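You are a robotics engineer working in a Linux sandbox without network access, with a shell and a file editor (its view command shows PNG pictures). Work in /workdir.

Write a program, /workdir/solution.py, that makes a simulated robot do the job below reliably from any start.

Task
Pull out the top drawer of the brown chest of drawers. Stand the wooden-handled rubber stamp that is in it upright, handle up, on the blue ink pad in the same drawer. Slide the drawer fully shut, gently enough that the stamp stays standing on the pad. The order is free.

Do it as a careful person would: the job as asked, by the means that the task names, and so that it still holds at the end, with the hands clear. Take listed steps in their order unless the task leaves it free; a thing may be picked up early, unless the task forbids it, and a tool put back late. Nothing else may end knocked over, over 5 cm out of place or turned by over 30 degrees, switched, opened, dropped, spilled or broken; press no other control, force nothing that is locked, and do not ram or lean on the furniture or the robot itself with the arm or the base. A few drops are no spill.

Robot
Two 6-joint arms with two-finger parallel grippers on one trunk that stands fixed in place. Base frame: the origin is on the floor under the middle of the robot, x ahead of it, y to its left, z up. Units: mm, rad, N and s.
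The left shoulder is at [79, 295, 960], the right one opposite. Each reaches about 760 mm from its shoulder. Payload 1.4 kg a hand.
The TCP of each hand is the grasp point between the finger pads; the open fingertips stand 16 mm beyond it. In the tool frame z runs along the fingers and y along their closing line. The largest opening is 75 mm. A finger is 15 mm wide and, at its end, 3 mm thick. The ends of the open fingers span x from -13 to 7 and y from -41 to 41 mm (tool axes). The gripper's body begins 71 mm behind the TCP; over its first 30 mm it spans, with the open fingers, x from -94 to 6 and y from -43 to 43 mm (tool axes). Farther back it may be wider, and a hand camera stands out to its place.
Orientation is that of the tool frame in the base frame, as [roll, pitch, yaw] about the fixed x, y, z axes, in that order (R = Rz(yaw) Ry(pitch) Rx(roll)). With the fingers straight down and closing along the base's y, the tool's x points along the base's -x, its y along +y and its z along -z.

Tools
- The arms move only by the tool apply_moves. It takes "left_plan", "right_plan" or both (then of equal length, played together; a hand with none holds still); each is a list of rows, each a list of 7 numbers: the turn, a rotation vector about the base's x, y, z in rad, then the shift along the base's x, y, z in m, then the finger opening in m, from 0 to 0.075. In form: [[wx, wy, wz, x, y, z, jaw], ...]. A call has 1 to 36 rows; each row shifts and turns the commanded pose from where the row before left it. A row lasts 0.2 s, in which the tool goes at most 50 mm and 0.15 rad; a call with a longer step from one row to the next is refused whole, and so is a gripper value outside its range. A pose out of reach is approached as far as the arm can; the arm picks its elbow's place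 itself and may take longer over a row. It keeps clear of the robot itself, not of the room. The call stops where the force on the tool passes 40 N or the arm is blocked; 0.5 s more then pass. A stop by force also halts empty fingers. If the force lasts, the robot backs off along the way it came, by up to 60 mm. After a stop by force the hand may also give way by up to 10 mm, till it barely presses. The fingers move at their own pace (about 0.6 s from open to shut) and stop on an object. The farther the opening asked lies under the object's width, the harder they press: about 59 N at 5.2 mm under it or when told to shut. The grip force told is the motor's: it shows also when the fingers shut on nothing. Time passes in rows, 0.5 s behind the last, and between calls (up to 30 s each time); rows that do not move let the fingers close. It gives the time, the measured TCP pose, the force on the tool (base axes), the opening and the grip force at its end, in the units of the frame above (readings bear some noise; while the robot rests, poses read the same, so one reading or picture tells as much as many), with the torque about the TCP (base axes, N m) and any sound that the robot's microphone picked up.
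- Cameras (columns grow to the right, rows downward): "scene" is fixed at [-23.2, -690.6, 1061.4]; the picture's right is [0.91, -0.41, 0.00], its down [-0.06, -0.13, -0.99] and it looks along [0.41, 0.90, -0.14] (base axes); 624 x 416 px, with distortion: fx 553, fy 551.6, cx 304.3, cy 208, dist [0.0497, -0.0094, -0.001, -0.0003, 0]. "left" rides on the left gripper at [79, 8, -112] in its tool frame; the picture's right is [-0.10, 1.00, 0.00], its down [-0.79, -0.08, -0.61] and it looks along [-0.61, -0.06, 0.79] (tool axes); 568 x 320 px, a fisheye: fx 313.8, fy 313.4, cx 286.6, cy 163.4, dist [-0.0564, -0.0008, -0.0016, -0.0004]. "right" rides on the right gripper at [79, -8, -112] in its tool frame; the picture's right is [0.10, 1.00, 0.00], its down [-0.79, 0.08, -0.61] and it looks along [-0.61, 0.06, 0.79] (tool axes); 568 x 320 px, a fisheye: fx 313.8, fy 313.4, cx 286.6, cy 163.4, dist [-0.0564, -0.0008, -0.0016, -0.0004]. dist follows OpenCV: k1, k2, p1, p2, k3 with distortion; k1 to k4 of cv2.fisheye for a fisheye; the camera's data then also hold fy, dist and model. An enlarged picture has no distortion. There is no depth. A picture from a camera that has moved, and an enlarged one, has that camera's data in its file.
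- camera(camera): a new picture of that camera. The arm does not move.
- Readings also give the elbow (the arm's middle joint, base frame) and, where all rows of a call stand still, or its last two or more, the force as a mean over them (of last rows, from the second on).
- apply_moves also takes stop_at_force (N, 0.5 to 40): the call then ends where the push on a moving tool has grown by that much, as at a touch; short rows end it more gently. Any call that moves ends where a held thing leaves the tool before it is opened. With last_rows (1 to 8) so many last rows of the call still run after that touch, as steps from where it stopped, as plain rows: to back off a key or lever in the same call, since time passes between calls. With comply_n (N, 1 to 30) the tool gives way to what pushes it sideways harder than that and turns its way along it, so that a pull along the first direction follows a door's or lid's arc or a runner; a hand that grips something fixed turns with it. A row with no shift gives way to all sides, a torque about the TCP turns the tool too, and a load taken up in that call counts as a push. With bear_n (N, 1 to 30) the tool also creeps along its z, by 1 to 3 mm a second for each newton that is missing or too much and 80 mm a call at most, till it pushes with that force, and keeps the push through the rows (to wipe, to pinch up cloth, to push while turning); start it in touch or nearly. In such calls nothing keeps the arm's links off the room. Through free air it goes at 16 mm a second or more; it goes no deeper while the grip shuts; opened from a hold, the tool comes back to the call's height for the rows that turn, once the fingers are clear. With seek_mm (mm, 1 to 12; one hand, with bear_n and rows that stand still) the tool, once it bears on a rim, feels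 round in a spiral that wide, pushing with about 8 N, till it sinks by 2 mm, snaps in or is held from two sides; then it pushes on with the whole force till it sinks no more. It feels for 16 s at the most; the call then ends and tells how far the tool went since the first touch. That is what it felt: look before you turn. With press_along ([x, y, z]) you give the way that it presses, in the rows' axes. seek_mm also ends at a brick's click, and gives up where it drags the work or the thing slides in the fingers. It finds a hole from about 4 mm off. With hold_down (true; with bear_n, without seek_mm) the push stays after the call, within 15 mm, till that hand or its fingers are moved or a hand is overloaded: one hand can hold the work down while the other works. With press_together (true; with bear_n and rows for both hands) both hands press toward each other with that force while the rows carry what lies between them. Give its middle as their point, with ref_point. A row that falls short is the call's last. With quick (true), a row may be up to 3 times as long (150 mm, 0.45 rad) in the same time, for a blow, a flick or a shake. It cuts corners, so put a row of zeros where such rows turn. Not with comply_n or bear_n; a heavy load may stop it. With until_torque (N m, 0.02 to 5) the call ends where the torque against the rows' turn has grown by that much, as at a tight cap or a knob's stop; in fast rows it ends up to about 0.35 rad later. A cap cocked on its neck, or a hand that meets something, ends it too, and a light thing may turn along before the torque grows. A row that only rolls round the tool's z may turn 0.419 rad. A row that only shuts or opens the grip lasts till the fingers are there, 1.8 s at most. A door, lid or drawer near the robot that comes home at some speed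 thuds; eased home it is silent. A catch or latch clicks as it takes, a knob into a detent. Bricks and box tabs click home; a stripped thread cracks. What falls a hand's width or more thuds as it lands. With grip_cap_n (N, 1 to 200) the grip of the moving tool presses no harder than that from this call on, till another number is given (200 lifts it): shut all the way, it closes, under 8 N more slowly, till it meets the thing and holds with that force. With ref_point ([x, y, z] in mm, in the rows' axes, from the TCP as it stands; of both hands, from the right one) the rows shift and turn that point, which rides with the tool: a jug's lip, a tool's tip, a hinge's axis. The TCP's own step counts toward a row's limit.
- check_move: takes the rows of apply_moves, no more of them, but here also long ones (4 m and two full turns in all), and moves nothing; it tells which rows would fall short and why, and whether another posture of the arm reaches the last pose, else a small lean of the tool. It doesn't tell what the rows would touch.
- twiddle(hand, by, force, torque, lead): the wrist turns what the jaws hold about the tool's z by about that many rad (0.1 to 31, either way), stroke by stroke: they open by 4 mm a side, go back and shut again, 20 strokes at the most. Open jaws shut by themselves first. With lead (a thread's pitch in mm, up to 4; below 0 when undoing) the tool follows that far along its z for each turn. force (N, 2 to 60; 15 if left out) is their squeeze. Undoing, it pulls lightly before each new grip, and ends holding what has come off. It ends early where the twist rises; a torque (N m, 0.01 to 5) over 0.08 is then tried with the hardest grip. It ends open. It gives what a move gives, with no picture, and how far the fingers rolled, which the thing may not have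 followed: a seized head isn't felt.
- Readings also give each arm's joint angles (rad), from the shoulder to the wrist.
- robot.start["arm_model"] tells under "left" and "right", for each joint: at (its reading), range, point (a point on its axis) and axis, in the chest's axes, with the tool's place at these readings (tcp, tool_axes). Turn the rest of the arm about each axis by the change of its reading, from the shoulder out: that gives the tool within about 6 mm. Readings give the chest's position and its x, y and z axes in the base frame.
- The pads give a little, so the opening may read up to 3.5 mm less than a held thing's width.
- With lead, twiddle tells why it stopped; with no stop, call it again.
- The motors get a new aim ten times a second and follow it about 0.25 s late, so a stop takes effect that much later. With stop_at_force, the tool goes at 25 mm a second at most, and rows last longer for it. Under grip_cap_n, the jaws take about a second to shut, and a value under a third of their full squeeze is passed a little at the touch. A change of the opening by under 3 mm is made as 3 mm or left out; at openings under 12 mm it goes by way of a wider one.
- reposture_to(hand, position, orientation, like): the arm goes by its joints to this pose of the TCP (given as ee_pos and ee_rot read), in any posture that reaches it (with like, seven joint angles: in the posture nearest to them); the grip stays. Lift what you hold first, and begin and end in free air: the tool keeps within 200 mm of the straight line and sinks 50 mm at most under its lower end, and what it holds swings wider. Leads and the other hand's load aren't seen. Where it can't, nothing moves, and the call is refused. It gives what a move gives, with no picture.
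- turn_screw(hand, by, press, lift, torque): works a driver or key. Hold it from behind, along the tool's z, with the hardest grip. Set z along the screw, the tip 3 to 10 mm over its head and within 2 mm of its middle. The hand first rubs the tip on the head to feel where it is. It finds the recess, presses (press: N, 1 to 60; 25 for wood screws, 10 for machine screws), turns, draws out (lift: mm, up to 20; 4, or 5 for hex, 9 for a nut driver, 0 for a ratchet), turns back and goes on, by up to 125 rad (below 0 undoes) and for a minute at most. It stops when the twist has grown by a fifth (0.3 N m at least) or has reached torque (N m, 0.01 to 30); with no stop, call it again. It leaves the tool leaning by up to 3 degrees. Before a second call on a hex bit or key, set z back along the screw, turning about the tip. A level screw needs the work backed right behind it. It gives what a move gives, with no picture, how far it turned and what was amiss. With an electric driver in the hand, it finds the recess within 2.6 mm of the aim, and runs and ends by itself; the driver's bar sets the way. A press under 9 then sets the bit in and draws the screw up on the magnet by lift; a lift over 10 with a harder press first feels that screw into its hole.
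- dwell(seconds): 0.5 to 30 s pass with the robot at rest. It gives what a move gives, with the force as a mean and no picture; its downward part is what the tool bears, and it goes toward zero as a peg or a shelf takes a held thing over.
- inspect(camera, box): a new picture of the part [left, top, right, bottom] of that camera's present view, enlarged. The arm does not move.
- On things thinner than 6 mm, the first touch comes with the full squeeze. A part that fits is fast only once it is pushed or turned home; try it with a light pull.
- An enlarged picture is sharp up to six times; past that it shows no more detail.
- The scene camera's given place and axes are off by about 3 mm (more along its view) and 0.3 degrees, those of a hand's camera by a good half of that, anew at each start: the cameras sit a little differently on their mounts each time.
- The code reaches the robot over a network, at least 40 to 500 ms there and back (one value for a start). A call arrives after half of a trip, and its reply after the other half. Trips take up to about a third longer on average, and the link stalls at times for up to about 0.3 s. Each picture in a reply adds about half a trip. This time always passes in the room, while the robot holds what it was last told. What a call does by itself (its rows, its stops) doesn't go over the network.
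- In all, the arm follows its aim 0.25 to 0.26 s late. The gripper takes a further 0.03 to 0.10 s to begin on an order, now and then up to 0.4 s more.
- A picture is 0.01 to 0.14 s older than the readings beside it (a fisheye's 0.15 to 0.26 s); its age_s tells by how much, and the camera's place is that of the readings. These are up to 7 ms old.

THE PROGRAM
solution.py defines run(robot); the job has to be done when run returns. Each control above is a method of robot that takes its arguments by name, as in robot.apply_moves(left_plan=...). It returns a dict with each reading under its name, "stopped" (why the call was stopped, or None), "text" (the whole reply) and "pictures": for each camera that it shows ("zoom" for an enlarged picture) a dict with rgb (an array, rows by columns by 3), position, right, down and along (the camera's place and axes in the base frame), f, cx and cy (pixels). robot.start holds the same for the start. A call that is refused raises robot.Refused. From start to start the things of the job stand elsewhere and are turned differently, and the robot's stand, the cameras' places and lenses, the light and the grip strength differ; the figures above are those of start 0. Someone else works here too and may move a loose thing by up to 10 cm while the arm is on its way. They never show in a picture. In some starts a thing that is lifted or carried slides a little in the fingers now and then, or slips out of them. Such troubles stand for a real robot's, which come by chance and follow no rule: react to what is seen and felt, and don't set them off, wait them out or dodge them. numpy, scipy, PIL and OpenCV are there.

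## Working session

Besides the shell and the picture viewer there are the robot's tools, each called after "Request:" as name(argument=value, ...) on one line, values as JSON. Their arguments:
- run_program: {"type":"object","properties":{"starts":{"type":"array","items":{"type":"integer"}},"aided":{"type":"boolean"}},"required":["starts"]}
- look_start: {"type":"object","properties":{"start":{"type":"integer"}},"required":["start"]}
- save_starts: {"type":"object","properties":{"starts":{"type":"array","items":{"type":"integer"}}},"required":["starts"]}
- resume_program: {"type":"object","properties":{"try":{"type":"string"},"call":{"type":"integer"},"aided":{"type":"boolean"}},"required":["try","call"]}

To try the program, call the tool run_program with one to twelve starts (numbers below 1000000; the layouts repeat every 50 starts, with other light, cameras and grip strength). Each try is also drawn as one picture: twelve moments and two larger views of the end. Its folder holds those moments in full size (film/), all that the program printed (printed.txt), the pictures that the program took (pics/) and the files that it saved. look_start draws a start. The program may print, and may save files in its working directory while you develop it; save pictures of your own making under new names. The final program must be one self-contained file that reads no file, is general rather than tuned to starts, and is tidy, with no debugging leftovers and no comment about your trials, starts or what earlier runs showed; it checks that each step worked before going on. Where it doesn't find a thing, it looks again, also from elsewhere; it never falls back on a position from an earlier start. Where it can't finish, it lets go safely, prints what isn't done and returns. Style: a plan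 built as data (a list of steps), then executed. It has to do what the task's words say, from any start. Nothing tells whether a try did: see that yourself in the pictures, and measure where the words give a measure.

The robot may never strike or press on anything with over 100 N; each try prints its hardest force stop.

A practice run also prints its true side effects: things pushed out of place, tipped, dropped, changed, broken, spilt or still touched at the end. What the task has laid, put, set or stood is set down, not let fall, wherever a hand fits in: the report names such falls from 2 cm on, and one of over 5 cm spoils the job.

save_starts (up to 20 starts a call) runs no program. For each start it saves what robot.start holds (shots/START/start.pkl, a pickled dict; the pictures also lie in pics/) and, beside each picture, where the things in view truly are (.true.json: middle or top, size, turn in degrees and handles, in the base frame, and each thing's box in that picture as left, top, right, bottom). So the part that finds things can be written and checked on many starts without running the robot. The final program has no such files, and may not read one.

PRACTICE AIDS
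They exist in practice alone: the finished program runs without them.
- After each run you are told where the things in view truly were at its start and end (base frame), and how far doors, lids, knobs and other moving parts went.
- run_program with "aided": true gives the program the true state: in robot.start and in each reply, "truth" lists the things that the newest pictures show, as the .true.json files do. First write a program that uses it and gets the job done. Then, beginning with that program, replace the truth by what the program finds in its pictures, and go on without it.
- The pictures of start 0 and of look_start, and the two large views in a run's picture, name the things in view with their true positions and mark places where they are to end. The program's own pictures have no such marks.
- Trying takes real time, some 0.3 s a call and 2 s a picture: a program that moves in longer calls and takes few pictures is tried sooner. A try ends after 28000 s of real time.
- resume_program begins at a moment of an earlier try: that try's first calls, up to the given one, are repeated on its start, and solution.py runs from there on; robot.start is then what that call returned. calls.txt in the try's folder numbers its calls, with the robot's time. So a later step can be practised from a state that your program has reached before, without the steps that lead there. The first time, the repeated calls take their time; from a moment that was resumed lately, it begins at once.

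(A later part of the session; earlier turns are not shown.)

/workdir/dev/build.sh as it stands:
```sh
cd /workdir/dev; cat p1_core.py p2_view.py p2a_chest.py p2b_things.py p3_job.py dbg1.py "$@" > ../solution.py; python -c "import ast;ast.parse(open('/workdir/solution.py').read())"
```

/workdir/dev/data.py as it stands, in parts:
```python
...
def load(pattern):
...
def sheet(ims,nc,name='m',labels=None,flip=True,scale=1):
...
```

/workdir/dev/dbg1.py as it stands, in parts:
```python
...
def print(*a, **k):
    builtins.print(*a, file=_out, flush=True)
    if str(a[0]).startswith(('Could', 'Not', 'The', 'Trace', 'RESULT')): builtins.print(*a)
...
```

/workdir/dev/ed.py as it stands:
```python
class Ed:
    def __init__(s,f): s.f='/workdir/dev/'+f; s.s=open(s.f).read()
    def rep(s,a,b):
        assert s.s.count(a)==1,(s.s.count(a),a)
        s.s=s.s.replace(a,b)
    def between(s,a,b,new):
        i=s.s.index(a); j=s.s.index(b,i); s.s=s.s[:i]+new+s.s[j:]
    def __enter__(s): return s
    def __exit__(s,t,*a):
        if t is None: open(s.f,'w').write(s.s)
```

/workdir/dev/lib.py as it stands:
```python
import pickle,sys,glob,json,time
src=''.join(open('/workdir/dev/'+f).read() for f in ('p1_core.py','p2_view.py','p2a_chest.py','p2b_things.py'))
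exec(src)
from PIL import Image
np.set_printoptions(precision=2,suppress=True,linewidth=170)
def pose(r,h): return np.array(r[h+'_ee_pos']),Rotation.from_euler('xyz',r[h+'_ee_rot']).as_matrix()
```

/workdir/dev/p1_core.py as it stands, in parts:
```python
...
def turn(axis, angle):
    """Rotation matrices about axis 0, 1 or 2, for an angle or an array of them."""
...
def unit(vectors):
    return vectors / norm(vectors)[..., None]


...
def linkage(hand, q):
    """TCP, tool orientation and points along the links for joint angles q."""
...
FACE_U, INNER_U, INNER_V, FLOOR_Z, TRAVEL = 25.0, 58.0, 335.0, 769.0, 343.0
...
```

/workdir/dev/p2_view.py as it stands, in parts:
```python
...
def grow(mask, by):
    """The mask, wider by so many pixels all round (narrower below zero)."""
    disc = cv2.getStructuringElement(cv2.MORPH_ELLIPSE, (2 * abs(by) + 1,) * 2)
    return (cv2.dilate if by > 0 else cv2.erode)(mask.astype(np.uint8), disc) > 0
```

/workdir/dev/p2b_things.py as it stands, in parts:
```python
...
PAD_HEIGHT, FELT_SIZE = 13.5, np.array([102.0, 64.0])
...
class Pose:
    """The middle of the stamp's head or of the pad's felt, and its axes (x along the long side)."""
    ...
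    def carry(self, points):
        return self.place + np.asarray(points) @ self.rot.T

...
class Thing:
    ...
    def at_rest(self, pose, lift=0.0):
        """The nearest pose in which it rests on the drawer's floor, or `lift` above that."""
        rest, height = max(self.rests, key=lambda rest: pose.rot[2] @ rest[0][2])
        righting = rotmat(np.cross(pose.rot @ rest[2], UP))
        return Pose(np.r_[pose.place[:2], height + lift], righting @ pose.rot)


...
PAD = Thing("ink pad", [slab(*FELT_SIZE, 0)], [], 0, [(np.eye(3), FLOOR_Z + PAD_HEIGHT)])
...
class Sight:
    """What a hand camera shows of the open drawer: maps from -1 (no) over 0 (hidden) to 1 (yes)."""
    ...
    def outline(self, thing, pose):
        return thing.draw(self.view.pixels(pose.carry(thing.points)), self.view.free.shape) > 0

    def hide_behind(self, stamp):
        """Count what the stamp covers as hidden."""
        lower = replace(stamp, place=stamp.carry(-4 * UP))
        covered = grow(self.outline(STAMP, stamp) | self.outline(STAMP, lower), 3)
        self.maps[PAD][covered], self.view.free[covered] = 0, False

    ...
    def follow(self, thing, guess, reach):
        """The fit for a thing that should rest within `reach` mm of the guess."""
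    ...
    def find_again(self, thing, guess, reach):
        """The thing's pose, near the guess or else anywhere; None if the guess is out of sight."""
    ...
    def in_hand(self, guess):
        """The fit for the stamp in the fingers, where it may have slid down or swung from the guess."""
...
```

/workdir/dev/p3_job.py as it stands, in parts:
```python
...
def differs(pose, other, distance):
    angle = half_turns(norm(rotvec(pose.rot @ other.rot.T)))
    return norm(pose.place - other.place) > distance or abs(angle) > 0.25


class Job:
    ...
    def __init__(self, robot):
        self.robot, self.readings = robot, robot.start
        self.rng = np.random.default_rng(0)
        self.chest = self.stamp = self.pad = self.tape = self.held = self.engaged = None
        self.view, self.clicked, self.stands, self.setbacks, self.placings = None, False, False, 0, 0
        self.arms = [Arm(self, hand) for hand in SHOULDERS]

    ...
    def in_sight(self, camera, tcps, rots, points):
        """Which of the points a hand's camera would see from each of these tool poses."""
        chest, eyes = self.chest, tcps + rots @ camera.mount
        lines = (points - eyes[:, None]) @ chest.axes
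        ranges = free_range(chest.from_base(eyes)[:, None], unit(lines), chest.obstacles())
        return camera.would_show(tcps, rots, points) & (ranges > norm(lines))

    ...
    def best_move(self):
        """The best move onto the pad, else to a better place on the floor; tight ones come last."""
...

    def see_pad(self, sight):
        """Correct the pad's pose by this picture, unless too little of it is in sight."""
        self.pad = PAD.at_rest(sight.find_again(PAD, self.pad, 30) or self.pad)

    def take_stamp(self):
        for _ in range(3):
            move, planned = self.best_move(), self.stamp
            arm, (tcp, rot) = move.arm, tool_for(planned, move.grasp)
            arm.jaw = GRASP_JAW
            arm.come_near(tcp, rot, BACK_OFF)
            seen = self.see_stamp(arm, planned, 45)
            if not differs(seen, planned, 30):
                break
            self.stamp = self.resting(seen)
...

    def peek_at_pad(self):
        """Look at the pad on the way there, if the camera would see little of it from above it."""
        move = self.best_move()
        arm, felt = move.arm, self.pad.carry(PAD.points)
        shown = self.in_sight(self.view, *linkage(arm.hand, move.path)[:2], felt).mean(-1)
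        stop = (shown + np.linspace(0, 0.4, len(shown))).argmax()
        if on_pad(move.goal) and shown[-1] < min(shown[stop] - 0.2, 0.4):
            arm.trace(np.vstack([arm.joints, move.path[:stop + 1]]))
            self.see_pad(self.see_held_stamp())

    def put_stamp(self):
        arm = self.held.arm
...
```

```bash
cd /workdir; for r in 304 354 404; do echo == $r; grep -v '^  ' runs/030_start$r/out.txt | grep -A1 -B3 'follow ink' | cut -c1-150 | head -24; done; echo; grep -B6 -A6 'out of reach' runs/030_start367/out.txt | cut -c1-210 | head -30; cd dev; cat > t48.py <<'E'
from data import *
D=[d for d in load('030_start*') if 'peek' in d['tag']]
ims=[];lab=[]
for d in D:
    g=Pose(*d['e']['stamp']); P=Pose(*d['e']['pad']); s=Sight(d['view'],d['chest'],g); f=s.in_hand(g); s.hide_behind(f.pose); pf=s.follow(PAD,P,30)
    im=d['view'].rgb.copy(); o=s.outline(PAD,pf.pose); im[o&~grow(o,-1)]=(255,0,0); im[s.maps[PAD]>0]=(0,255,0)
    ims.append(im); lab.append(f"{d['id']} m{pf.match:.2f} s{pf.shown:.2f}")
sheet(ims[::2][:12],3,'m',lab[::2][:12])
E
python t48.py
```

```text
== 304
STEP stand the stamp on the pad
move right pad z [ 0.5  0.7 -0.5] [ 0.7 -0.6 -0.4] [-31.6 224.  848.5] 0
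held m0.86 s0.88 o0.0 [ 0.1 -0.3 -0.3] [ 0.  -0.5  0.2]
follow ink pad m0.01 s1.00 o1.3 [ 6.6 -5.4 -1.6]
Could not stand the stamp on the pad: the ink pad is not where it was.
--
STEP stand the stamp on the pad
move right pad z [ 0.5  0.7 -0.5] [ 0.7 -0.6 -0.4] [-30.6 224.9 848.5] 0
held m0.87 s0.88 o0.0 [0.1 0.2 0. ] [1.  0.9 0.6]
follow ink pad m0.00 s1.00 o2.3 [  8.3 -14.   -0.4]
Could not stand the stamp on the pad: the ink pad is not where it was.
--
STEP stand the stamp on the pad
move right pad z [ 0.5  0.7 -0.5] [ 0.7 -0.5 -0.4] [-21.  240.7 848.5] 10
held m0.87 s0.90 o0.0 [ 0.1 -0.1  0.1] [-0.3  0.7  0.2]
follow ink pad m0.00 s1.00 o2.0 [  2.2 -12.8  -2.8]
Could not stand the stamp on the pad: the ink pad is not where it was.
--
STEP stand the stamp on the pad
move right pad z [ 0.5  0.7 -0.5] [ 0.7 -0.6 -0.4] [ -4.9 227.7 848.5] 10
held m0.87 s0.90 o0.1 [-0.1 -0.1 -0.2] [ 1.4 -0.3  0.5]
follow ink pad m0.00 s1.00 o1.6 [ 8.7  5.4 -3.8]
Could not stand the stamp on the pad: the ink pad is not where it was.
== 354
STEP stand the stamp on the pad
move right pad z [ 0.4  0.7 -0.5] [ 0.8 -0.4 -0.5] [-11.3 213.4 848.5] 10
held m0.86 s0.93 o0.1 [0.8 0.8 0. ] [ 0.1  2.6 -0.2]
follow ink pad m0.00 s1.00 o1.2 [ 4.8 -3.9 -4.8]
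Could not stand the stamp on the pad: the ink pad is not where it was.
--
STEP stand the stamp on the pad
move right pad z [ 0.5  0.7 -0.5] [ 0.7 -0.6 -0.4] [-40.7 202.8 848.5] 0
held m0.95 s0.94 o0.0 [ 0.6 -0.1 -0. ] [-0.   0.4  0.2]
follow ink pad m0.00 s1.00 o1.1 [ 4.  -1.7  5. ]
Could not stand the stamp on the pad: the ink pad is not where it was.
--
STEP stand the stamp on the pad
move right pad z [ 0.5  0.7 -0.5] [ 0.7 -0.6 -0.5] [-39.6 200.7 848.5] 0
held m0.86 s0.90 o0.1 [ 0.3  0.2 -0.1] [1.4 1.5 0.3]
follow ink pad m0.00 s1.00 o1.1 [ 5.8 -3.  -3.4]
Could not stand the stamp on the pad: the ink pad is not where it was.
--
STEP stand the stamp on the pad
move right pad z [ 0.5  0.7 -0.5] [ 0.7 -0.5 -0.4] [ -9.4 205.2 848.5] 10
held m0.91 s0.94 o0.4 [ 0.5 -1.   0.1] [-2.2  1.2  0.5]
follow ink pad m0.00 s1.00 o2.4 [12.5  8.3 -7.4]
Could not stand the stamp on the pad: the ink pad is not where it was.
== 404
STEP stand the stamp on the pad
move right pad z [ 0.5  0.7 -0.5] [ 0.7 -0.5 -0.5] [-20.3 216.9 848.5] 10
held m0.93 s0.92 o0.3 [ 0.2  0.3 -0. ] [2.4 3.7 0.8]
follow ink pad m0.00 s1.00 o2.0 [  5.9 -13.3  -1.4]
Could not stand the stamp on the pad: the ink pad is not where it was.
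--
STEP stand the stamp on the pad
move right pad z [ 0.5  0.7 -0.5] [ 0.7 -0.5 -0.5] [-12.6 232.3 848.5] 10
held m0.92 s0.89 o0.1 [ 0.1  0.2 -0.4] [1.2 2.1 0.2]
follow ink pad m0.00 s1.00 o2.0 [  7.3 -13.8  -4. ]
Could not stand the stamp on the pad: the ink pad is not where it was.
--
STEP stand the stamp on the pad
move right pad z [ 0.5  0.7 -0.5] [ 0.7 -0.6 -0.4] [-14.  228.  848.5] 0
held m0.95 s0.93 o0.2 [-0.6 -0.4  0.4] [-0.2  0.8  2.8]
follow ink pad m0.00 s1.00 o1.4 [5.6 1.3 4.5]
Could not stand the stamp on the pad: the ink pad is not where it was.
--
STEP stand the stamp on the pad
move right pad z [ 0.5  0.7 -0.5] [ 0.8 -0.5 -0.4] [ -1.3 228.5 848.5] 19
held m0.92 s0.93 o0.0 [ 0.1 -0.1  0. ] [ 0.6 -0.1  0. ]
follow ink pad m0.00 s1.00 o1.1 [ 6.3 -1.1 -3.1]
Could not stand the stamp on the pad: the ink pad is not where it was.

  108 t=258 r slide/move_drawer/shut_drawer n=17 at [ 373.6 -141.1  891.2] off [42.8 -3.1 -0.8] F [-18.5  -1.   -3.1] w 30.8  
  109 t=261 r slide/move_drawer/shut_drawer n=9 at [ 416.8 -141.6  891. ] off [86.  -3.6 -1. ] F [-20.   -2.1  -3.3] w 30.8  
  110 t=263 r slide/move_drawer/shut_drawer n=9 at [ 462.9 -142.4  891.3] off [132.1  -4.4  -0.7] F [-21.   -1.4  -4.2] w 30.8  
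  111 t=265 r slide/move_drawer/shut_drawer n=6 at [ 498.3 -142.9  891.4] off [167.5  -4.9  -0.6] F [-22.6  -3.8  -5.1] w 30.8  
  112 t=267 r relax/move_drawer/shut_drawer n=8 at [ 496.4 -140.9  891.1] off [165.6  -2.9  -0.9] F [-15.4  -4.1  -3.3] w 30.8  
  113 t=269 r grip/release/move_drawer n=2 at [ 500.  -140.3  893.3] off [3.6 0.6 2.2] F [-3.8 -0.6 -0.5] w 75.0  
  114 t=271 r trace/glide/release n=9 at [ 510.8 -156.   953.1] off [ 9.   7.1 -8.5] F [-6.7 -0.7 -3.6] w 75.0  [('right hand out of reach, approached as far as the arm can', 'row 8 (row 8: joint 4 at its end (
  115 reposture_to command/trace/glide/release/move_drawer [('top ches', 179.2, ''), ('size sta', [718.0, 288.0, 822.0], 0), ('ink pad', [731.0, 257.0, 777.0], 0)]
Could not slide the drawer shut: the right arm was stopped (right hand out of reach, approached as far as the arm can).
  116 t=280 r trace/park/withdraw n=36 at [ 226. -301. 1073.] off [ 0.4 -1.   4.4] F [0.6 0.9 2.1] w 75.0  
STEP slide the drawer shut
hold face left [  9.  -0. 830.] [ 1.  -0.  -0.3] 0.0
  117 t=288 l trace/travel/come_near n=26 at [398.5 101.1 846.7] off [-2.  -0.5 -1.2] F [ 0.1 -0.8  2.5] w 0.0  
  118 t=291 l trace/glide/take_drawer n=10 at [457.2  99.8 831. ] off [-5.8 -1.4  1. ] F [-9.1  4.1  5.6] w 0.0  
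  119 t=294 l slide/move_drawer/shut_drawer n=13 at [505.5 101.5 833. ] off [42.5  0.3  3. ] F [-16.7   2.    3.9] w 0.0  
```

View /workdir/pics/m.png

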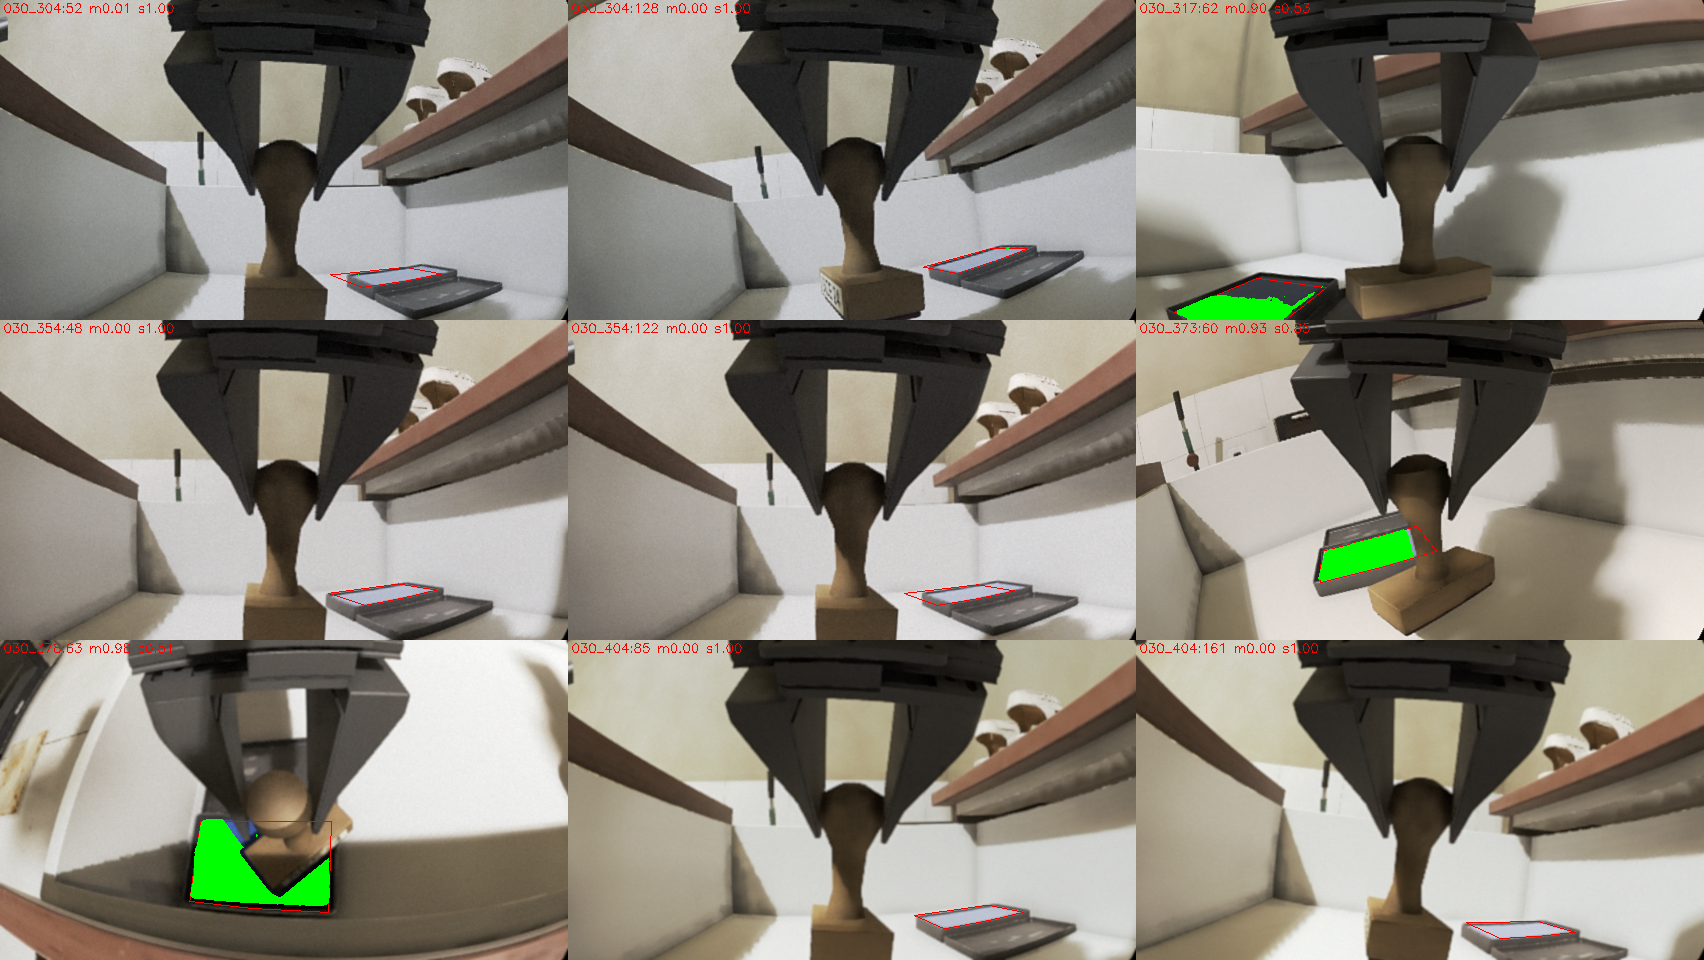

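```bash
cd /workdir/dev && python - <<'E'
from ed import Ed
with Ed('p3_job.py') as e:
    e.between("    def see_pad(self, sight):","    def take_stamp(self):",'''    def see_pad(self, sight):
        """Correct the pad's pose by this picture, unless too little of it is in sight.

        Where the pad was missed before and then found again, it is taken to be there.
        """
        try:
            self.pad = PAD.at_rest(sight.find_again(PAD, self.pad, 30) or self.pad)
        except Trouble:
            if not self.missed_pad or differs(self.pad, self.missed_pad, 40):
                self.missed_pad = self.pad
                raise

''')
    e.between("    def peek_at_pad(self):","        stop = (shown",'''    def peek_at_pad(self):
        """Look at the pad on the way there, if the camera would see little of it from above it.

        The felt looks blue only from a steep enough angle.
        """
        move = self.best_move()
        arm, felt = move.arm, self.pad.carry(PAD.points)
        tcps, rots, _ = linkage(arm.hand, move.path)
        steep = unit(tcps + rots @ self.view.mount - self.pad.place)[:, 2] > 0.3
        shown = steep * self.in_sight(self.view, tcps, rots, felt).mean(-1)
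''')
    e.rep('''        self.chest = self.stamp = self.pad = self.tape = self.held = self.engaged = None
        self.view, self.clicked, self.stands, self.setbacks, self.placings = None, False, False, 0, 0
''','''        self.chest = self.stamp = self.pad = self.tape = None
        self.held = self.engaged = self.view = self.missed_pad = None
        self.clicked = self.stands = False
        self.setbacks = self.placings = 0
''')
E
sh build.sh; grep -m1 'out of reach' ../runs/030_start367/out.txt | cut -c150-600; python - <<'E'
import pickle,numpy as np
L=pickle.load(open('/workdir/runs/030_start367/log.pkl','rb'))
for i in (111,112,113,114): print(L[i][1]['right_joint angles'])
E
grep '^hold' ../runs/030_start367/out.txt; cat > t49.py <<'E'
from data import *
D=[d for d in load('0[23][024567]_start*') if 'ink pad' in d['truth'] and not d['e']['held']]
R=[]
for d in D:
    p=d['truth']['ink pad']; Rp=turn(2,np.radians(p['turn'] if 'turn' in p else p['yaw'])); c=np.r_[p['centre'][:2],FLOOR_Z+PAD_HEIGHT]+Rp@[0,-36,0]
    el=unit(d['view'].place-c)[2]
    if el>0.5: continue
    s=Sight(d['view'],d['chest']); f=s.follow(PAD,Pose(c,Rp),30)
    if f.shown>0.5: R.append((el,f.match))
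R=np.array(R)
for a in np.arange(0.1,0.5,0.05):
    m=R[(R[:,0]>=a)&(R[:,0]<a+.05),1]; print(round(a,2),np.sort(m))
E
timeout 500 python t49.py
```

```text
d as far as the arm can', 'row 8 (row 8: joint 4 at its end (1 is at the shoulder); short by 15.0 mm and 0.035 rad)')]
[0.325, 0.798, 0.0, 1.044, 1.232, 1.258, -1.251]
[0.325, 0.801, 0.0, 1.03, 1.229, 1.257, -1.253]
[0.284, 0.853, 0.0, 0.698, 1.499, 1.253, -1.299]
[0.284, 0.853, 0.0, 0.709, 1.494, 1.251, -1.3]
hold knob left [   2. -201.  829.] [ 1.  -0.  -0.3] 242.95833333333331
hold rim right [  41.5 -240.   892. ] [ 0.   0.3 -0.9] 343.0
hold rim right [  41.5 -240.   892. ] [ 0.   0.3 -0.9] 171.5
hold face left [  9.  -0. 830.] [ 1.  -0.  -0.3] 0.0
0.1 [0.]
0.15 [0.   0.   0.   0.   0.   0.   0.   0.   0.   0.   0.   0.   0.   0.   0.   0.   0.01]
0.2 []
0.25 [0.   0.46 0.57 0.76]
0.3 [0.   0.   0.34 0.34 0.36 0.39 0.49 0.52 0.55 0.56 0.56 0.57 0.6  0.61 0.66 0.76 0.76 0.79 0.8  0.83 0.84]
0.35 [0.03 0.11 0.28 0.31 0.4  0.5  0.62 0.66 0.67 0.67 0.76 0.76 0.76 0.77 0.78 0.8  0.81 0.82 0.83 0.84 0.85 0.85 0.87 0.88 0.88 0.88 0.88 0.89 0.91 0.94]
0.4 [0.   0.63 0.64 0.67 0.71 0.72 0.74 0.78 0.78 0.8  0.8  0.8  0.81 0.81 0.81 0.81 0.82 0.82 0.82 0.84 0.84 0.84 0.85 0.85 0.85 0.86 0.88 0.88 0.88 0.88 0.91 0.93]
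0.45 [0.13 0.53 0.53 0.57 0.79 0.82 0.82 0.82 0.83 0.83 0.83 0.83 0.83 0.84 0.84 0.84 0.84 0.85 0.85 0.85 0.85 0.85 0.85 0.86 0.86 0.86 0.86 0.86 0.86 0.86 0.87 0.87 0.87
 0.87 0.87 0.87 0.87 0.88 0.88 0.88 0.88 0.88 0.88 0.89 0.89 0.9  0.93 0.93 0.94 0.94 0.94 0.94 0.95 0.95 0.95 0.95 0.95 0.96]
```

```bash
cd /workdir/dev && sed -i 's/self.pad.place)\[:, 2\] > 0.3$/self.pad.place)[:, 2] > 0.35/' p3_job.py && grep -n '> 0.35' p3_job.py && sh build.sh
```

```text
589:        steep = unit(tcps + rots @ self.view.mount - self.pad.place)[:, 2] > 0.35
```

Request:
run_program(starts=[304,354,404,454,417,423,401,410], aided=true)

```text
start 304: the program ran to its end; ended at 234 s after 113 calls; force stops 0; side effects: none; picture: runs/031_start304/film.png
truly, at the start (base frame, mm): top chest drawer middle [710.0, -710.0, 810.0], slid to 0.0 (shut 0.0, open 343.0)
truly, at the end (base frame, mm): top chest drawer middle [710.0, -710.0, 810.0], slid to -0.0 (shut 0.0, open 343.0)
truly, parts that move: top chest drawer slides from 0 (shut) to 343 (open) mm: 0 at the start, 0 to 343 on the way, -0 at the end; heel strap turns from 0 (shut) to 150 (open) degrees: 0 at the start, 0 to 0 on the way, 0 at the end; heel strap turns from 0 (shut) to 150 (open) degrees: 0 at the start, 0 to 0 on the way, 0 at the end; second chest drawer slides from 0 (shut) to 343 (open) mm: 0 at the start, 0 to 0 on the way, 0 at the end; kitchen scale tare button slides from 0 (shut) to 2 (open) mm: -0 at the start, -0 to -0 on the way, -0 at the end; heel strap turns from 0 (shut) to 150 (open) degrees: 0 at the start, 0 to 0 on the way, 0 at the end
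RESULT [-29.7  -9.4] 7.9
Could not see that its sole is within the felt: the stamp is too near the felt's edge.
RESULT [-13.1  11.6] -6.9
The stamp stands on the ink pad and the drawer is shut.

start 354: the program ran to its end; ended at 227 s after 113 calls; force stops 0; side effects: none; picture: runs/031_start354/film.png
truly, at the start (base frame, mm): top chest drawer middle [710.0, -710.0, 810.0], slid to 0.0 (shut 0.0, open 343.0)
truly, at the end (base frame, mm): top chest drawer middle [710.0, -710.0, 810.0], slid to 0.0 (shut 0.0, open 343.0)
truly, parts that move: top chest drawer slides from 0 (shut) to 343 (open) mm: 0 at the start, 0 to 343 on the way, 0 at the end; heel strap turns from 0 (shut) to 150 (open) degrees: 0 at the start, 0 to 0 on the way, 0 at the end; heel strap turns from 0 (shut) to 150 (open) degrees: 0 at the start, 0 to 0 on the way, 0 at the end; second chest drawer slides from 0 (shut) to 343 (open) mm: 0 at the start, 0 to 0 on the way, 0 at the end
RESULT [10.6 12.1] 0.2
Could not see that its sole is within the felt: the stamp is too near the felt's edge.
RESULT [6.4 6.5] -12.0
The stamp stands on the ink pad and the drawer is shut.

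start 404: the program ran to its end; ended at 278 s after 128 calls; force stops 1, the hardest at 40 N; side effects: none; picture: runs/031_start404/film.png
truly, at the start (base frame, mm): top chest drawer middle [710.0, -710.0, 810.0], slid to 0.0 (shut 0.0, open 343.0); marker pen middle [467.0, -849.0, 959.0], turned -125.0 degrees
truly, at the end (base frame, mm): top chest drawer middle [710.0, -710.0, 810.0], slid to -0.0 (shut 0.0, open 343.0)
truly, parts that move: top chest drawer slides from 0 (shut) to 343 (open) mm: 0 at the start, 0 to 343 on the way, -0 at the end; heel strap turns from 0 (shut) to 150 (open) degrees: 0 at the start, 0 to 0 on the way, 0 at the end; heel strap turns from 0 (shut) to 150 (open) degrees: 0 at the start, 0 to 0 on the way, 0 at the end; second chest drawer slides from 0 (shut) to 343 (open) mm: 0 at the start, 0 to 0 on the way, 0 at the end; heel strap turns from 0 (shut) to 150 (open) degrees: 0 at the start, 0 to 0 on the way, 0 at the end
RESULT [-18.2  -2.9] -1.5
Could not see that its sole is within the felt: the stamp is too near the felt's edge.
RESULT [-10.9   3. ] -9.0
Could not slide the drawer shut: the right arm was stopped (stopped in row 5 (right hand): the force on the tool passed its limit at 40 N (the readings are from after the stop); the commanded pose is now the measured one).
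The stamp stands on the ink pad and the drawer is shut.

start 454: the program ran to its end; ended at 185 s after 83 calls; force stops 0; side effects: none; picture: runs/031_start454/film.png
truly, at the start (base frame, mm): top chest drawer middle [711.0, -710.0, 810.0], slid to 0.0 (shut 0.0, open 343.0); marker pen middle [467.0, -848.0, 959.0], turned -125.0 degrees; index card middle [629.0, -742.0, 951.0], turned -135.0 degrees
truly, at the end (base frame, mm): top chest drawer middle [711.0, -710.0, 810.0], slid to -0.0 (shut 0.0, open 343.0)
truly, parts that move: top chest drawer slides from 0 (shut) to 343 (open) mm: 0 at the start, 0 to 343 on the way, -0 at the end; heel strap turns from 0 (shut) to 150 (open) degrees: 0 at the start, 0 to 0 on the way, 0 at the end; heel strap turns from 0 (shut) to 150 (open) degrees: 0 at the start, 0 to 0 on the way, 0 at the end; second chest drawer slides from 0 (shut) to 343 (open) mm: 0 at the start, 0 to 0 on the way, 0 at the end; kitchen scale tare button slides from 0 (shut) to 2 (open) mm: -0 at the start, -0 to -0 on the way, -0 at the end; heel strap turns from 0 (shut) to 150 (open) degrees: 0 at the start, 0 to 0 on the way, 0 at the end
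RESULT [-8.2  2.8] -9.2
The stamp stands on the ink pad and the drawer is shut.

start 417: the program ran to its end; ended at 321 s after 143 calls; force stops 0; side effects: none; picture: runs/031_start417/film.png
truly, at the start (base frame, mm): top chest drawer middle [805.0, 100.0, 810.0], slid to 0.0 (shut 0.0, open 343.0); heel strap middle [700.0, 290.0, 1015.0], turned to 0.0 degrees (shut 0.0, open 150.0); heel strap middle [700.0, 380.0, 1015.0], turned to 0.0 degrees (shut 0.0, open 150.0); left finished sandal middle [750.0, 291.0, 991.0], turned 0.0 degrees; right finished sandal middle [750.0, 379.0, 991.0], turned 0.0 degrees
truly, at the end (base frame, mm): top chest drawer middle [805.0, 100.0, 810.0], slid to -0.0 (shut 0.0, open 343.0); size stamp middle [890.0, 285.0, 822.0], turned 25.0 degrees; ink pad middle [907.0, 255.0, 777.0], turned -154.0 degrees
truly, parts that move: top chest drawer slides from 0 (shut) to 343 (open) mm: 0 at the start, 0 to 343 on the way, -0 at the end; heel strap turns from 0 (shut) to 150 (open) degrees: 0 at the start, 0 to 0 on the way, 0 at the end; heel strap turns from 0 (shut) to 150 (open) degrees: 0 at the start, 0 to 0 on the way, 0 at the end; second chest drawer slides from 0 (shut) to 343 (open) mm: 0 at the start, 0 to 0 on the way, 0 at the end; heel strap turns from 0 (shut) to 150 (open) degrees: 0 at the start, 0 to 0 on the way, 0 at the end; kitchen scale tare button slides from 0 (shut) to 2 (open) mm: -0 at the start, -0 to -0 on the way, -0 at the end
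Could not see that the stamp stands on the pad: the stamp had to be set down on the way.
RESULT [-3.1 -0.4] -18.4
The stamp stands on the ink pad and the drawer is shut.

start 423: the program ran to its end; ended at 249 s after 100 calls; force stops 0; side effects: none; picture: runs/031_start423/film.png
truly, at the start (base frame, mm): top chest drawer middle [805.0, -100.0, 810.0], slid to 0.0 (shut 0.0, open 343.0); heel strap middle [700.0, 180.0, 1015.0], turned to 0.0 degrees (shut 0.0, open 150.0); heel strap middle [700.0, 90.0, 1015.0], turned to 0.0 degrees (shut 0.0, open 150.0); right finished sandal middle [751.0, 179.0, 991.0], turned 0.0 degrees; left finished sandal middle [751.0, 91.0, 991.0], turned 0.0 degrees
truly, at the end (base frame, mm): top chest drawer middle [805.0, -100.0, 810.0], slid to -0.0 (shut 0.0, open 343.0); size stamp middle [896.0, 104.0, 822.0], turned 163.0 degrees; ink pad middle [904.0, 135.0, 777.0], turned -20.0 degrees
truly, parts that move: top chest drawer slides from 0 (shut) to 343 (open) mm: 0 at the start, 0 to 343 on the way, -0 at the end; heel strap turns from 0 (shut) to 150 (open) degrees: 0 at the start, 0 to 0 on the way, 0 at the end; heel strap turns from 0 (shut) to 150 (open) degrees: 0 at the start, 0 to 0 on the way, 0 at the end; second chest drawer slides from 0 (shut) to 343 (open) mm: 0 at the start, 0 to 0 on the way, 0 at the end; heel strap turns from 0 (shut) to 150 (open) degrees: 0 at the start, 0 to 0 on the way, 0 at the end; kitchen scale tare button slides from 0 (shut) to 2 (open) mm: -0 at the start, -0 to -0 on the way, -0 at the end
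RESULT [-2. -8.] -9.1
The stamp stands on the ink pad and the drawer is shut.

start 401: the program ran to its end; ended at 364 s after 145 calls; force stops 0; side effects: none; picture: runs/031_start401/film.png
truly, at the start (base frame, mm): top chest drawer middle [805.0, -50.0, 810.0], slid to 0.0 (shut 0.0, open 343.0); heel strap middle [700.0, 230.0, 1015.0], turned to 0.0 degrees (shut 0.0, open 150.0); heel strap middle [700.0, 140.0, 1015.0], turned to 0.0 degrees (shut 0.0, open 150.0); right finished sandal middle [751.0, 229.0, 991.0], turned 0.0 degrees; left finished sandal middle [751.0, 141.0, 991.0], turned 0.0 degrees
truly, at the end (base frame, mm): top chest drawer middle [805.0, -50.0, 810.0], slid to -0.0 (shut 0.0, open 343.0); size stamp middle [917.0, 192.0, 822.0], turned -53.0 degrees; ink pad middle [892.0, 166.0, 777.0], turned 136.0 degrees
truly, parts that move: top chest drawer slides from 0 (shut) to 343 (open) mm: 0 at the start, 0 to 343 on the way, -0 at the end; heel strap turns from 0 (shut) to 150 (open) degrees: 0 at the start, 0 to 0 on the way, 0 at the end; heel strap turns from 0 (shut) to 150 (open) degrees: 0 at the start, 0 to 0 on the way, 0 at the end; second chest drawer slides from 0 (shut) to 343 (open) mm: 0 at the start, 0 to 0 on the way, 0 at the end
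Could not see that the stamp stands on the pad: the stamp had to be set down on the way.
RESULT [ 0.8 -0.4] -14.2
The stamp stands on the ink pad and the drawer is shut.

start 410: the program ran to its end; ended at 234 s after 101 calls; force stops 0; side effects: none; picture: runs/031_start410/film.png
truly, at the start (base frame, mm): top chest drawer middle [755.0, -100.0, 810.0], slid to 0.0 (shut 0.0, open 343.0); heel strap middle [650.0, 90.0, 1015.0], turned to 0.0 degrees (shut 0.0, open 150.0); heel strap middle [650.0, 180.0, 1015.0], turned to 0.0 degrees (shut 0.0, open 150.0); left finished sandal middle [700.0, 91.0, 991.0], turned 0.0 degrees; right finished sandal middle [700.0, 179.0, 991.0], turned 0.0 degrees; index card middle [720.0, -180.0, 951.0], turned -90.0 degrees; marker pen middle [680.0, -370.0, 959.0], turned -80.0 degrees
truly, at the end (base frame, mm): top chest drawer middle [755.0, -100.0, 810.0], slid to -0.0 (shut 0.0, open 343.0); heel strap middle [650.0, 180.0, 1015.0], turned to 0.0 degrees (shut 0.0, open 150.0)
truly, parts that move: top chest drawer slides from 0 (shut) to 343 (open) mm: 0 at the start, 0 to 343 on the way, -0 at the end; heel strap turns from 0 (shut) to 150 (open) degrees: 0 at the start, 0 to 0 on the way, 0 at the end; heel strap turns from 0 (shut) to 150 (open) degrees: 0 at the start, 0 to 0 on the way, 0 at the end; heel strap turns from 0 (shut) to 150 (open) degrees: 0 at the start, 0 to 0 on the way, 0 at the end; second chest drawer slides from 0 (shut) to 343 (open) mm: 0 at the start, 0 to 0 on the way, 0 at the end
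RESULT [ 2.6 -1.5] -17.2
The stamp stands on the ink pad and the drawer is shut.
```

```bash
cd /workdir; for f in runs/031_start404 runs/024_start59 runs/031_start304 runs/031_start354 runs/031_start454 runs/031_start423 runs/031_start410; do echo == $f; sed -n '/STEP slide the drawer/,$p' $f/out.txt | grep -E 'hold|slide/|relax|repost' | sed 's/off \[[^]]*\]//; s/move_drawer//; s/shut_drawer//' | cut -c1-150 | tail -16; done
```

```text
== runs/031_start404
  106 t=225 r slide// n=6 at [ 586.3 -508.5  831.8]  F [-13.6  10.3   0.3] w 0.0  
  107 t=227 r slide// n=6 at [ 616.  -537.7  832.3]  F [-14.9  11.9  -0.3] w 0.0  
  108 t=229 r slide/ease_home/ n=8 at [ 616.9 -538.5  833. ]  F [-12.5  11.5  -0.4] w 0.0  
  109 t=231 r slide/ease_home/ n=6 at [ 618.3 -540.6  833.4]  F [-13.3  12.5   0.4] w 0.0  
  110 t=233 r slide/ease_home/ n=6 at [ 620.  -542.3  833.4]  F [-14.   12.7  -0.5] w 0.0  
  111 t=235 r slide/ease_home/ n=6 at [ 621.6 -544.5  833.7]  F [-14.3  12.6  -0.4] w 0.0  
  112 t=236 r slide/ease_home/ n=5 at [ 624.5 -547.7  835. ]  F [-13.5  12.   -0.5] w 0.0  
  113 t=238 r slide/ease_home/ n=5 at [ 628.5 -552.7  837.5]  F [-12.2  11.2  -1.2] w 0.0  
  114 t=240 r slide/ease_home/ n=5 at [ 632.5 -556.5  837.4]  F [-14.9  13.   -1.1] w 0.0  [('heard', 'click')]
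  115 t=241 r slide/ease_home/ n=5 at [ 628.7 -554.2  827.4]  F [-1.1  0.8  0.9] w 0.0 stopped in row 5 (right hand): the force on the tool passed its
  116 reposture_to command/slide/ease_home// [('top ches', -0.0, ''), ('size sta', [985.0, -662.0, 822.0], 0), ('ink pad', [968.0, -702.0, 777.0], 0)]
  117 t=243 r relax/let_go/run n=1 at [ 630.2 -553.2  828.3]  F [-0.4 -1.5  0.1] w 0.0  
hold face right [  9.  60. 830.] [ 0.7 -0.7 -0.3] 0.0
  123 t=266 r slide/ease_home/ n=30 at [ 631.6 -554.6  834.7]  F [-7.5  6.3  0. ] w 0.0  
  124 t=268 r slide/ease_home/ n=6 at [ 631.6 -554.9  834.7]  F [-10.4   9.2   1.6] w 0.0  
  125 t=270 r relax// n=5 at [ 631.8 -552.7  832.8]  F [ 1.1  0.  -0.9] w 0.0  
== runs/024_start59
  99 t=271 l slide// n=12 at [505.3 -64.8 834.4]  F [-16.2   6.4   2.7] w 0.0  
  100 t=274 l slide// n=9 at [551.9 -64.4 834.9]  F [-17.3   5.8   1.9] w 0.0  
  101 t=276 l slide// n=9 at [601.5 -64.2 835.5]  F [-19.2   6.4   0.9] w 0.0  
  102 t=278 l slide// n=3 at [619.2 -64.1 835.7]  F [-18.6   5.9   2.3] w 0.0  
  103 t=280 l slide/ease_home/ n=4 at [620.8 -63.8 836. ]  F [-18.3   5.    2. ] w 0.0  
  104 t=281 l slide/ease_home/ n=3 at [623.5 -63.4 836.1]  F [-18.9   4.1   1.6] w 0.0  
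  105 t=283 l slide/ease_home/ n=3 at [627.6 -63.4 836.5]  F [-18.5   4.1   0.2] w 0.0  
  106 t=284 l slide/ease_home/ n=3 at [632.2 -62.9 836.4]  F [-18.9   3.8   1. ] w 0.0  
  107 t=286 l slide/ease_home/ n=3 at [638.2 -62.8 836.2]  F [-21.4   6.7   1. ] w 0.0  
  108 t=287 l slide/ease_home/ n=3 at [644.8 -62.9 836.6]  F [-18.1   5.1   0.2] w 0.0  
  109 t=288 l slide/ease_home/ n=3 at [646.2 -62.1 830.3]  F [ 1.4 -1.6 -0.2] w 0.0 stopped in row 3 (left hand): the force on the tool passed its lim
  110 reposture_to command/slide/ease_home// [('top ches', -0.0, ''), ('size sta', [814.0, 287.0, 822.0], 0), ('ink pad', [805.0, 249.0, 777.0], 0)]
  111 t=291 l relax/let_go/run n=1 at [645.1 -62.8 829.9]  F [ 0.5 -1.3 -0.1] w 0.0  
hold face left [  9. 120. 830.] [ 1.  -0.  -0.3] 0.0
  117 t=313 l slide/ease_home/ n=10 at [646.7 108.  834.9]  F [-19.1   1.5   3.8] w 0.0  
  118 t=315 l relax// n=5 at [644.9 106.9 834.2]  F [ 1.1 -1.4  0.4] w 0.0  
== runs/031_start304
  95 t=197 r slide// n=11 at [ 420.  -348.   827.3]  F [-10.9  10.    6.2] w 0.0  
  96 t=200 r slide// n=9 at [ 451.7 -379.5  827.9]  F [-10.8   9.8   2.2] w 0.0  
  97 t=202 r slide// n=9 at [ 485.4 -412.7  828. ]  F [-11.7  10.2   1.7] w 0.0  
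  98 t=205 r slide// n=9 at [ 518.1 -444.7  828.6]  F [-12.2  10.    0. ] w 0.0  
  99 t=206 r slide// n=6 at [ 549.7 -475.5  829. ]  F [-13.5  10.2   0.5] w 0.0  
  100 t=208 r slide// n=6 at [ 579.7 -505.4  829.7]  F [-13.3  10.4  -0.4] w 0.0  
  101 t=210 r slide// n=6 at [ 609.1 -534.5  830. ]  F [-13.5  12.2   2.4] w 0.0  
  102 t=211 r slide// n=3 at [ 617.4 -542.7  830.2]  F [-13.8  12.5   3.2] w 0.0  
  103 t=214 r slide/ease_home/ n=8 at [ 618.  -543.7  831.2]  F [-10.1  12.1  -0.5] w 0.0  
  104 t=215 r slide/ease_home/ n=6 at [ 618.9 -545.   831.4]  F [-13.8  12.6  -0.7] w 0.0  
  105 t=217 r slide/ease_home/ n=6 at [ 621.5 -547.7  832.2]  F [-12.4  11.8  -1.2] w 0.0  
  106 t=219 r slide/ease_home/ n=5 at [ 623.9 -550.5  833.9]  F [-13.4  13.   -2.3] w 0.0  
  107 t=220 r slide/ease_home/ n=5 at [ 627.1 -555.3  836.1]  F [-11.8  11.9  -2. ] w 0.0  
  108 t=222 r slide/ease_home/ n=5 at [ 630.6 -558.5  836.4]  F [-17.7  13.1  -0.7] w 0.0  [('heard', 'click')]
  109 t=224 r slide/ease_home/ n=5 at [ 630.8 -558.9  836. ]  F [-24.8  17.    2.5] w 0.0  
  110 t=226 r relax// n=10 at [ 630.4 -554.3  832.8]  F [ 0.   0.3 -2.3] w 0.0  
== runs/031_start354
hold face right [  9.  60. 830.] [ 0.7 -0.7 -0.3] 0.0
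  99 t=197 r slide// n=11 at [ 440.6 -346.6  827.6]  F [-11.   10.8   6.4] w 0.0  
  100 t=200 r slide// n=9 at [ 472.5 -378.1  828.1]  F [-13.    9.6   1. ] w 0.0  
  101 t=202 r slide// n=9 at [ 505.7 -410.6  828.7]  F [-12.8  10.1   1.6] w 0.0  
  102 t=204 r slide// n=9 at [ 537.2 -442.   828.7]  F [-17.5  10.8   2.2] w 0.0  
  103 t=206 r slide// n=6 at [ 568.8 -472.5  829.4]  F [-12.   12.3   2.9] w 0.0  
  104 t=208 r slide// n=6 at [ 600.1 -503.3  830. ]  F [-14.5  10.4  -1. ] w 0.0  
  105 t=210 r slide// n=6 at [ 631.5 -533.8  830.7]  F [-15.   11.6  -0.2] w 0.0  
  106 t=211 r slide// n=3 at [ 639.4 -541.7  831.1]  F [-14.1  11.1  -0.4] w 0.0  
  107 t=213 r slide/ease_home/ n=8 at [ 640.1 -542.7  831.3]  F [-12.9  10.9  -0.6] w 0.0  
  108 t=215 r slide/ease_home/ n=6 at [ 641.6 -544.3  831.9]  F [-13.2  10.3  -0.7] w 0.0  
  109 t=217 r slide/ease_home/ n=6 at [ 642.7 -545.7  832.3]  F [-15.4  12.   -0.2] w 0.0  [('heard', 'click')]
  110 t=219 r relax// n=9 at [ 642.3 -542.2  828.3]  F [ 1.4 -0.5  0.5] w 0.0  
== runs/031_start454
hold face right [  9. 120. 830.] [ 0.7 -0.6 -0.3] 0.0
  67 t=149 r slide// n=11 at [ 471.1 -298.4  829. ]  F [-12.8   8.8   3.5] w 0.0  
  68 t=152 r slide// n=9 at [ 504.6 -330.9  828.6]  F [-15.1   7.5   2.5] w 0.0  
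  69 t=154 r slide// n=9 at [ 539.  -364.8  828.9]  F [-13.8   8.    1.4] w 0.0  
  70 t=157 r slide// n=9 at [ 574.  -399.4  829.4]  F [-15.9   9.3   4.6] w 0.0  
  71 t=159 r slide// n=9 at [ 610.6 -434.6  829.8]  F [-14.5   8.4   1.2] w 0.0  
  72 t=162 r slide// n=9 at [ 646.9 -469.8  830.4]  F [-16.7   8.9   1.3] w 0.0  
  73 t=164 r slide// n=6 at [ 669.7 -492.3  830.5]  F [-19.8   9.    3.6] w 0.0  
  74 t=166 r slide/ease_home/ n=7 at [ 671.5 -493.9  831.1]  F [-15.5  10.5   1.7] w 0.0  
  75 t=168 r slide/ease_home/ n=6 at [ 673.3 -496.   831.3]  F [-12.8   8.9   0.4] w 0.0  
  76 t=169 r slide/ease_home/ n=6 at [ 675.8 -498.7  831.3]  F [-14.5   9.2   0.6] w 0.0  
  77 t=171 r slide/ease_home/ n=5 at [ 678.8 -501.7  831.6]  F [-15.    9.4   0. ] w 0.0  
  78 t=173 r slide/ease_home/ n=5 at [ 682.  -504.8  831.6]  F [-16.2   9.8  -0.4] w 0.0  [('heard', 'click')]
  79 t=174 r slide/ease_home/ n=5 at [ 682.4 -505.3  831.4]  F [-22.7  14.7   2.6] w 0.0  
  80 t=177 r relax// n=8 at [ 681.8 -501.1  828.8]  F [-2.1  0.   0.1] w 0.0  
== runs/031_start423
  78 t=196 r slide// n=3 at [ 489.2 -143.3  889.8]  F [-24.9  -3.9  -3.9] w 30.4  
  79 t=198 r relax// n=7 at [ 486.5 -141.2  889.8]  F [-2.  -0.4  0.7] w 30.4  
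hold face left [  9.  60. 830.] [ 1.   0.  -0.3] 0.0
  85 t=218 l slide// n=12 at [494.1 -36.  834. ]  F [-16.8   5.8   3.8] w 0.0  
  86 t=220 l slide// n=9 at [540.8 -35.  834.9]  F [-17.1   4.2   2.2] w 0.0  
  87 t=223 l slide// n=9 at [589.9 -34.3 835.5]  F [-18.8   4.1   2.1] w 0.0  
  88 t=225 l slide// n=6 at [619.4 -33.8 835.7]  F [-20.1   5.1   1.9] w 0.0  
  89 t=227 l slide/ease_home/ n=7 at [621.4 -33.4 836.2]  F [-18.5   3.8   1.5] w 0.0  
  90 t=228 l slide/ease_home/ n=6 at [623.1 -33.1 836.4]  F [-19.8   4.1   1.4] w 0.0  
  91 t=230 l slide/ease_home/ n=6 at [627.5 -33.  836.3]  F [-18.4   2.5  -0.1] w 0.0  
  92 t=232 l slide/ease_home/ n=5 at [632.1 -32.4 836.4]  F [-19.1   3.1   1.3] w 0.0  
  93 t=233 l slide/ease_home/ n=5 at [638.1 -32.4 836.8]  F [-16.9   0.6   0.3] w 0.0  
  94 t=235 l slide/ease_home/ n=5 at [643.5 -32.2 836.7]  F [-18.1   4.    0.8] w 0.0  
  95 t=236 l slide/ease_home/ n=5 at [648.7 -32.4 836.8]  F [-18.5   3.5   0.5] w 0.0  
  96 t=238 l slide/ease_home/ n=5 at [650.7 -32.1 836.8]  F [-24.3   5.7   2.3] w 0.0  [('heard', 'click')]
  97 t=240 l relax// n=7 at [647.6 -35.6 835.7]  F [-3.  -0.4  0.2] w 0.0  
== runs/031_start410
  80 t=177 l slide// n=6 at [457.2 139.4 892. ]  F [-28.3   4.   -3.9] w 30.0  
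  81 t=179 l slide// n=6 at [481.9 139.6 892.6]  F [-25.3   2.9  -3.8] w 30.2  
  82 t=182 l relax// n=13 at [476.1 138.9 892.4]  F [-0.9  0.7 -1.9] w 30.2  
hold face left [  9.  -0. 830.] [ 1.  -0.  -0.3] 0.0
  87 t=202 l slide// n=13 at [483. -96. 835.]  F [-18.7   6.4   3.4] w 0.0  
  88 t=204 l slide// n=9 at [527.5 -96.  834.1]  F [-19.6   6.1   4.1] w 0.0  
  89 t=207 l slide// n=9 at [573.1 -96.2 833.8]  F [-23.5   9.4   2.8] w 0.0  
  90 t=209 l slide/ease_home/ n=9 at [574.5 -95.9 833.8]  F [-18.6   2.4   1.1] w 0.0  
  91 t=211 l slide/ease_home/ n=7 at [577.3 -95.4 833.9]  F [-19.1   3.1   0. ] w 0.0  
  92 t=213 l slide/ease_home/ n=6 at [581.1 -95.4 833.5]  F [-19.3   3.1  -0.2] w 0.0  
  93 t=215 l slide/ease_home/ n=6 at [585.7 -95.4 833.7]  F [-21.3   4.6   0.4] w 0.0  
  94 t=216 l slide/ease_home/ n=6 at [590.4 -95.3 833.8]  F [-20.6   2.6  -0.8] w 0.0  
  95 t=218 l slide/ease_home/ n=6 at [596.4 -94.3 834.2]  F [-20.7   4.1  -0.2] w 0.0  
  96 t=220 l slide/ease_home/ n=6 at [604.5 -94.1 835. ]  F [-18.7   1.3  -0.9] w 0.0  
  97 t=222 l slide/ease_home/ n=6 at [609.  -93.1 835.8]  F [-27.2   9.6   1.1] w 0.0  [('heard', 'click')]
  98 t=224 l relax// n=8 at [605.2 -97.2 833.9]  F [-0.5 -2.1 -0.2] w 0.0  
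```

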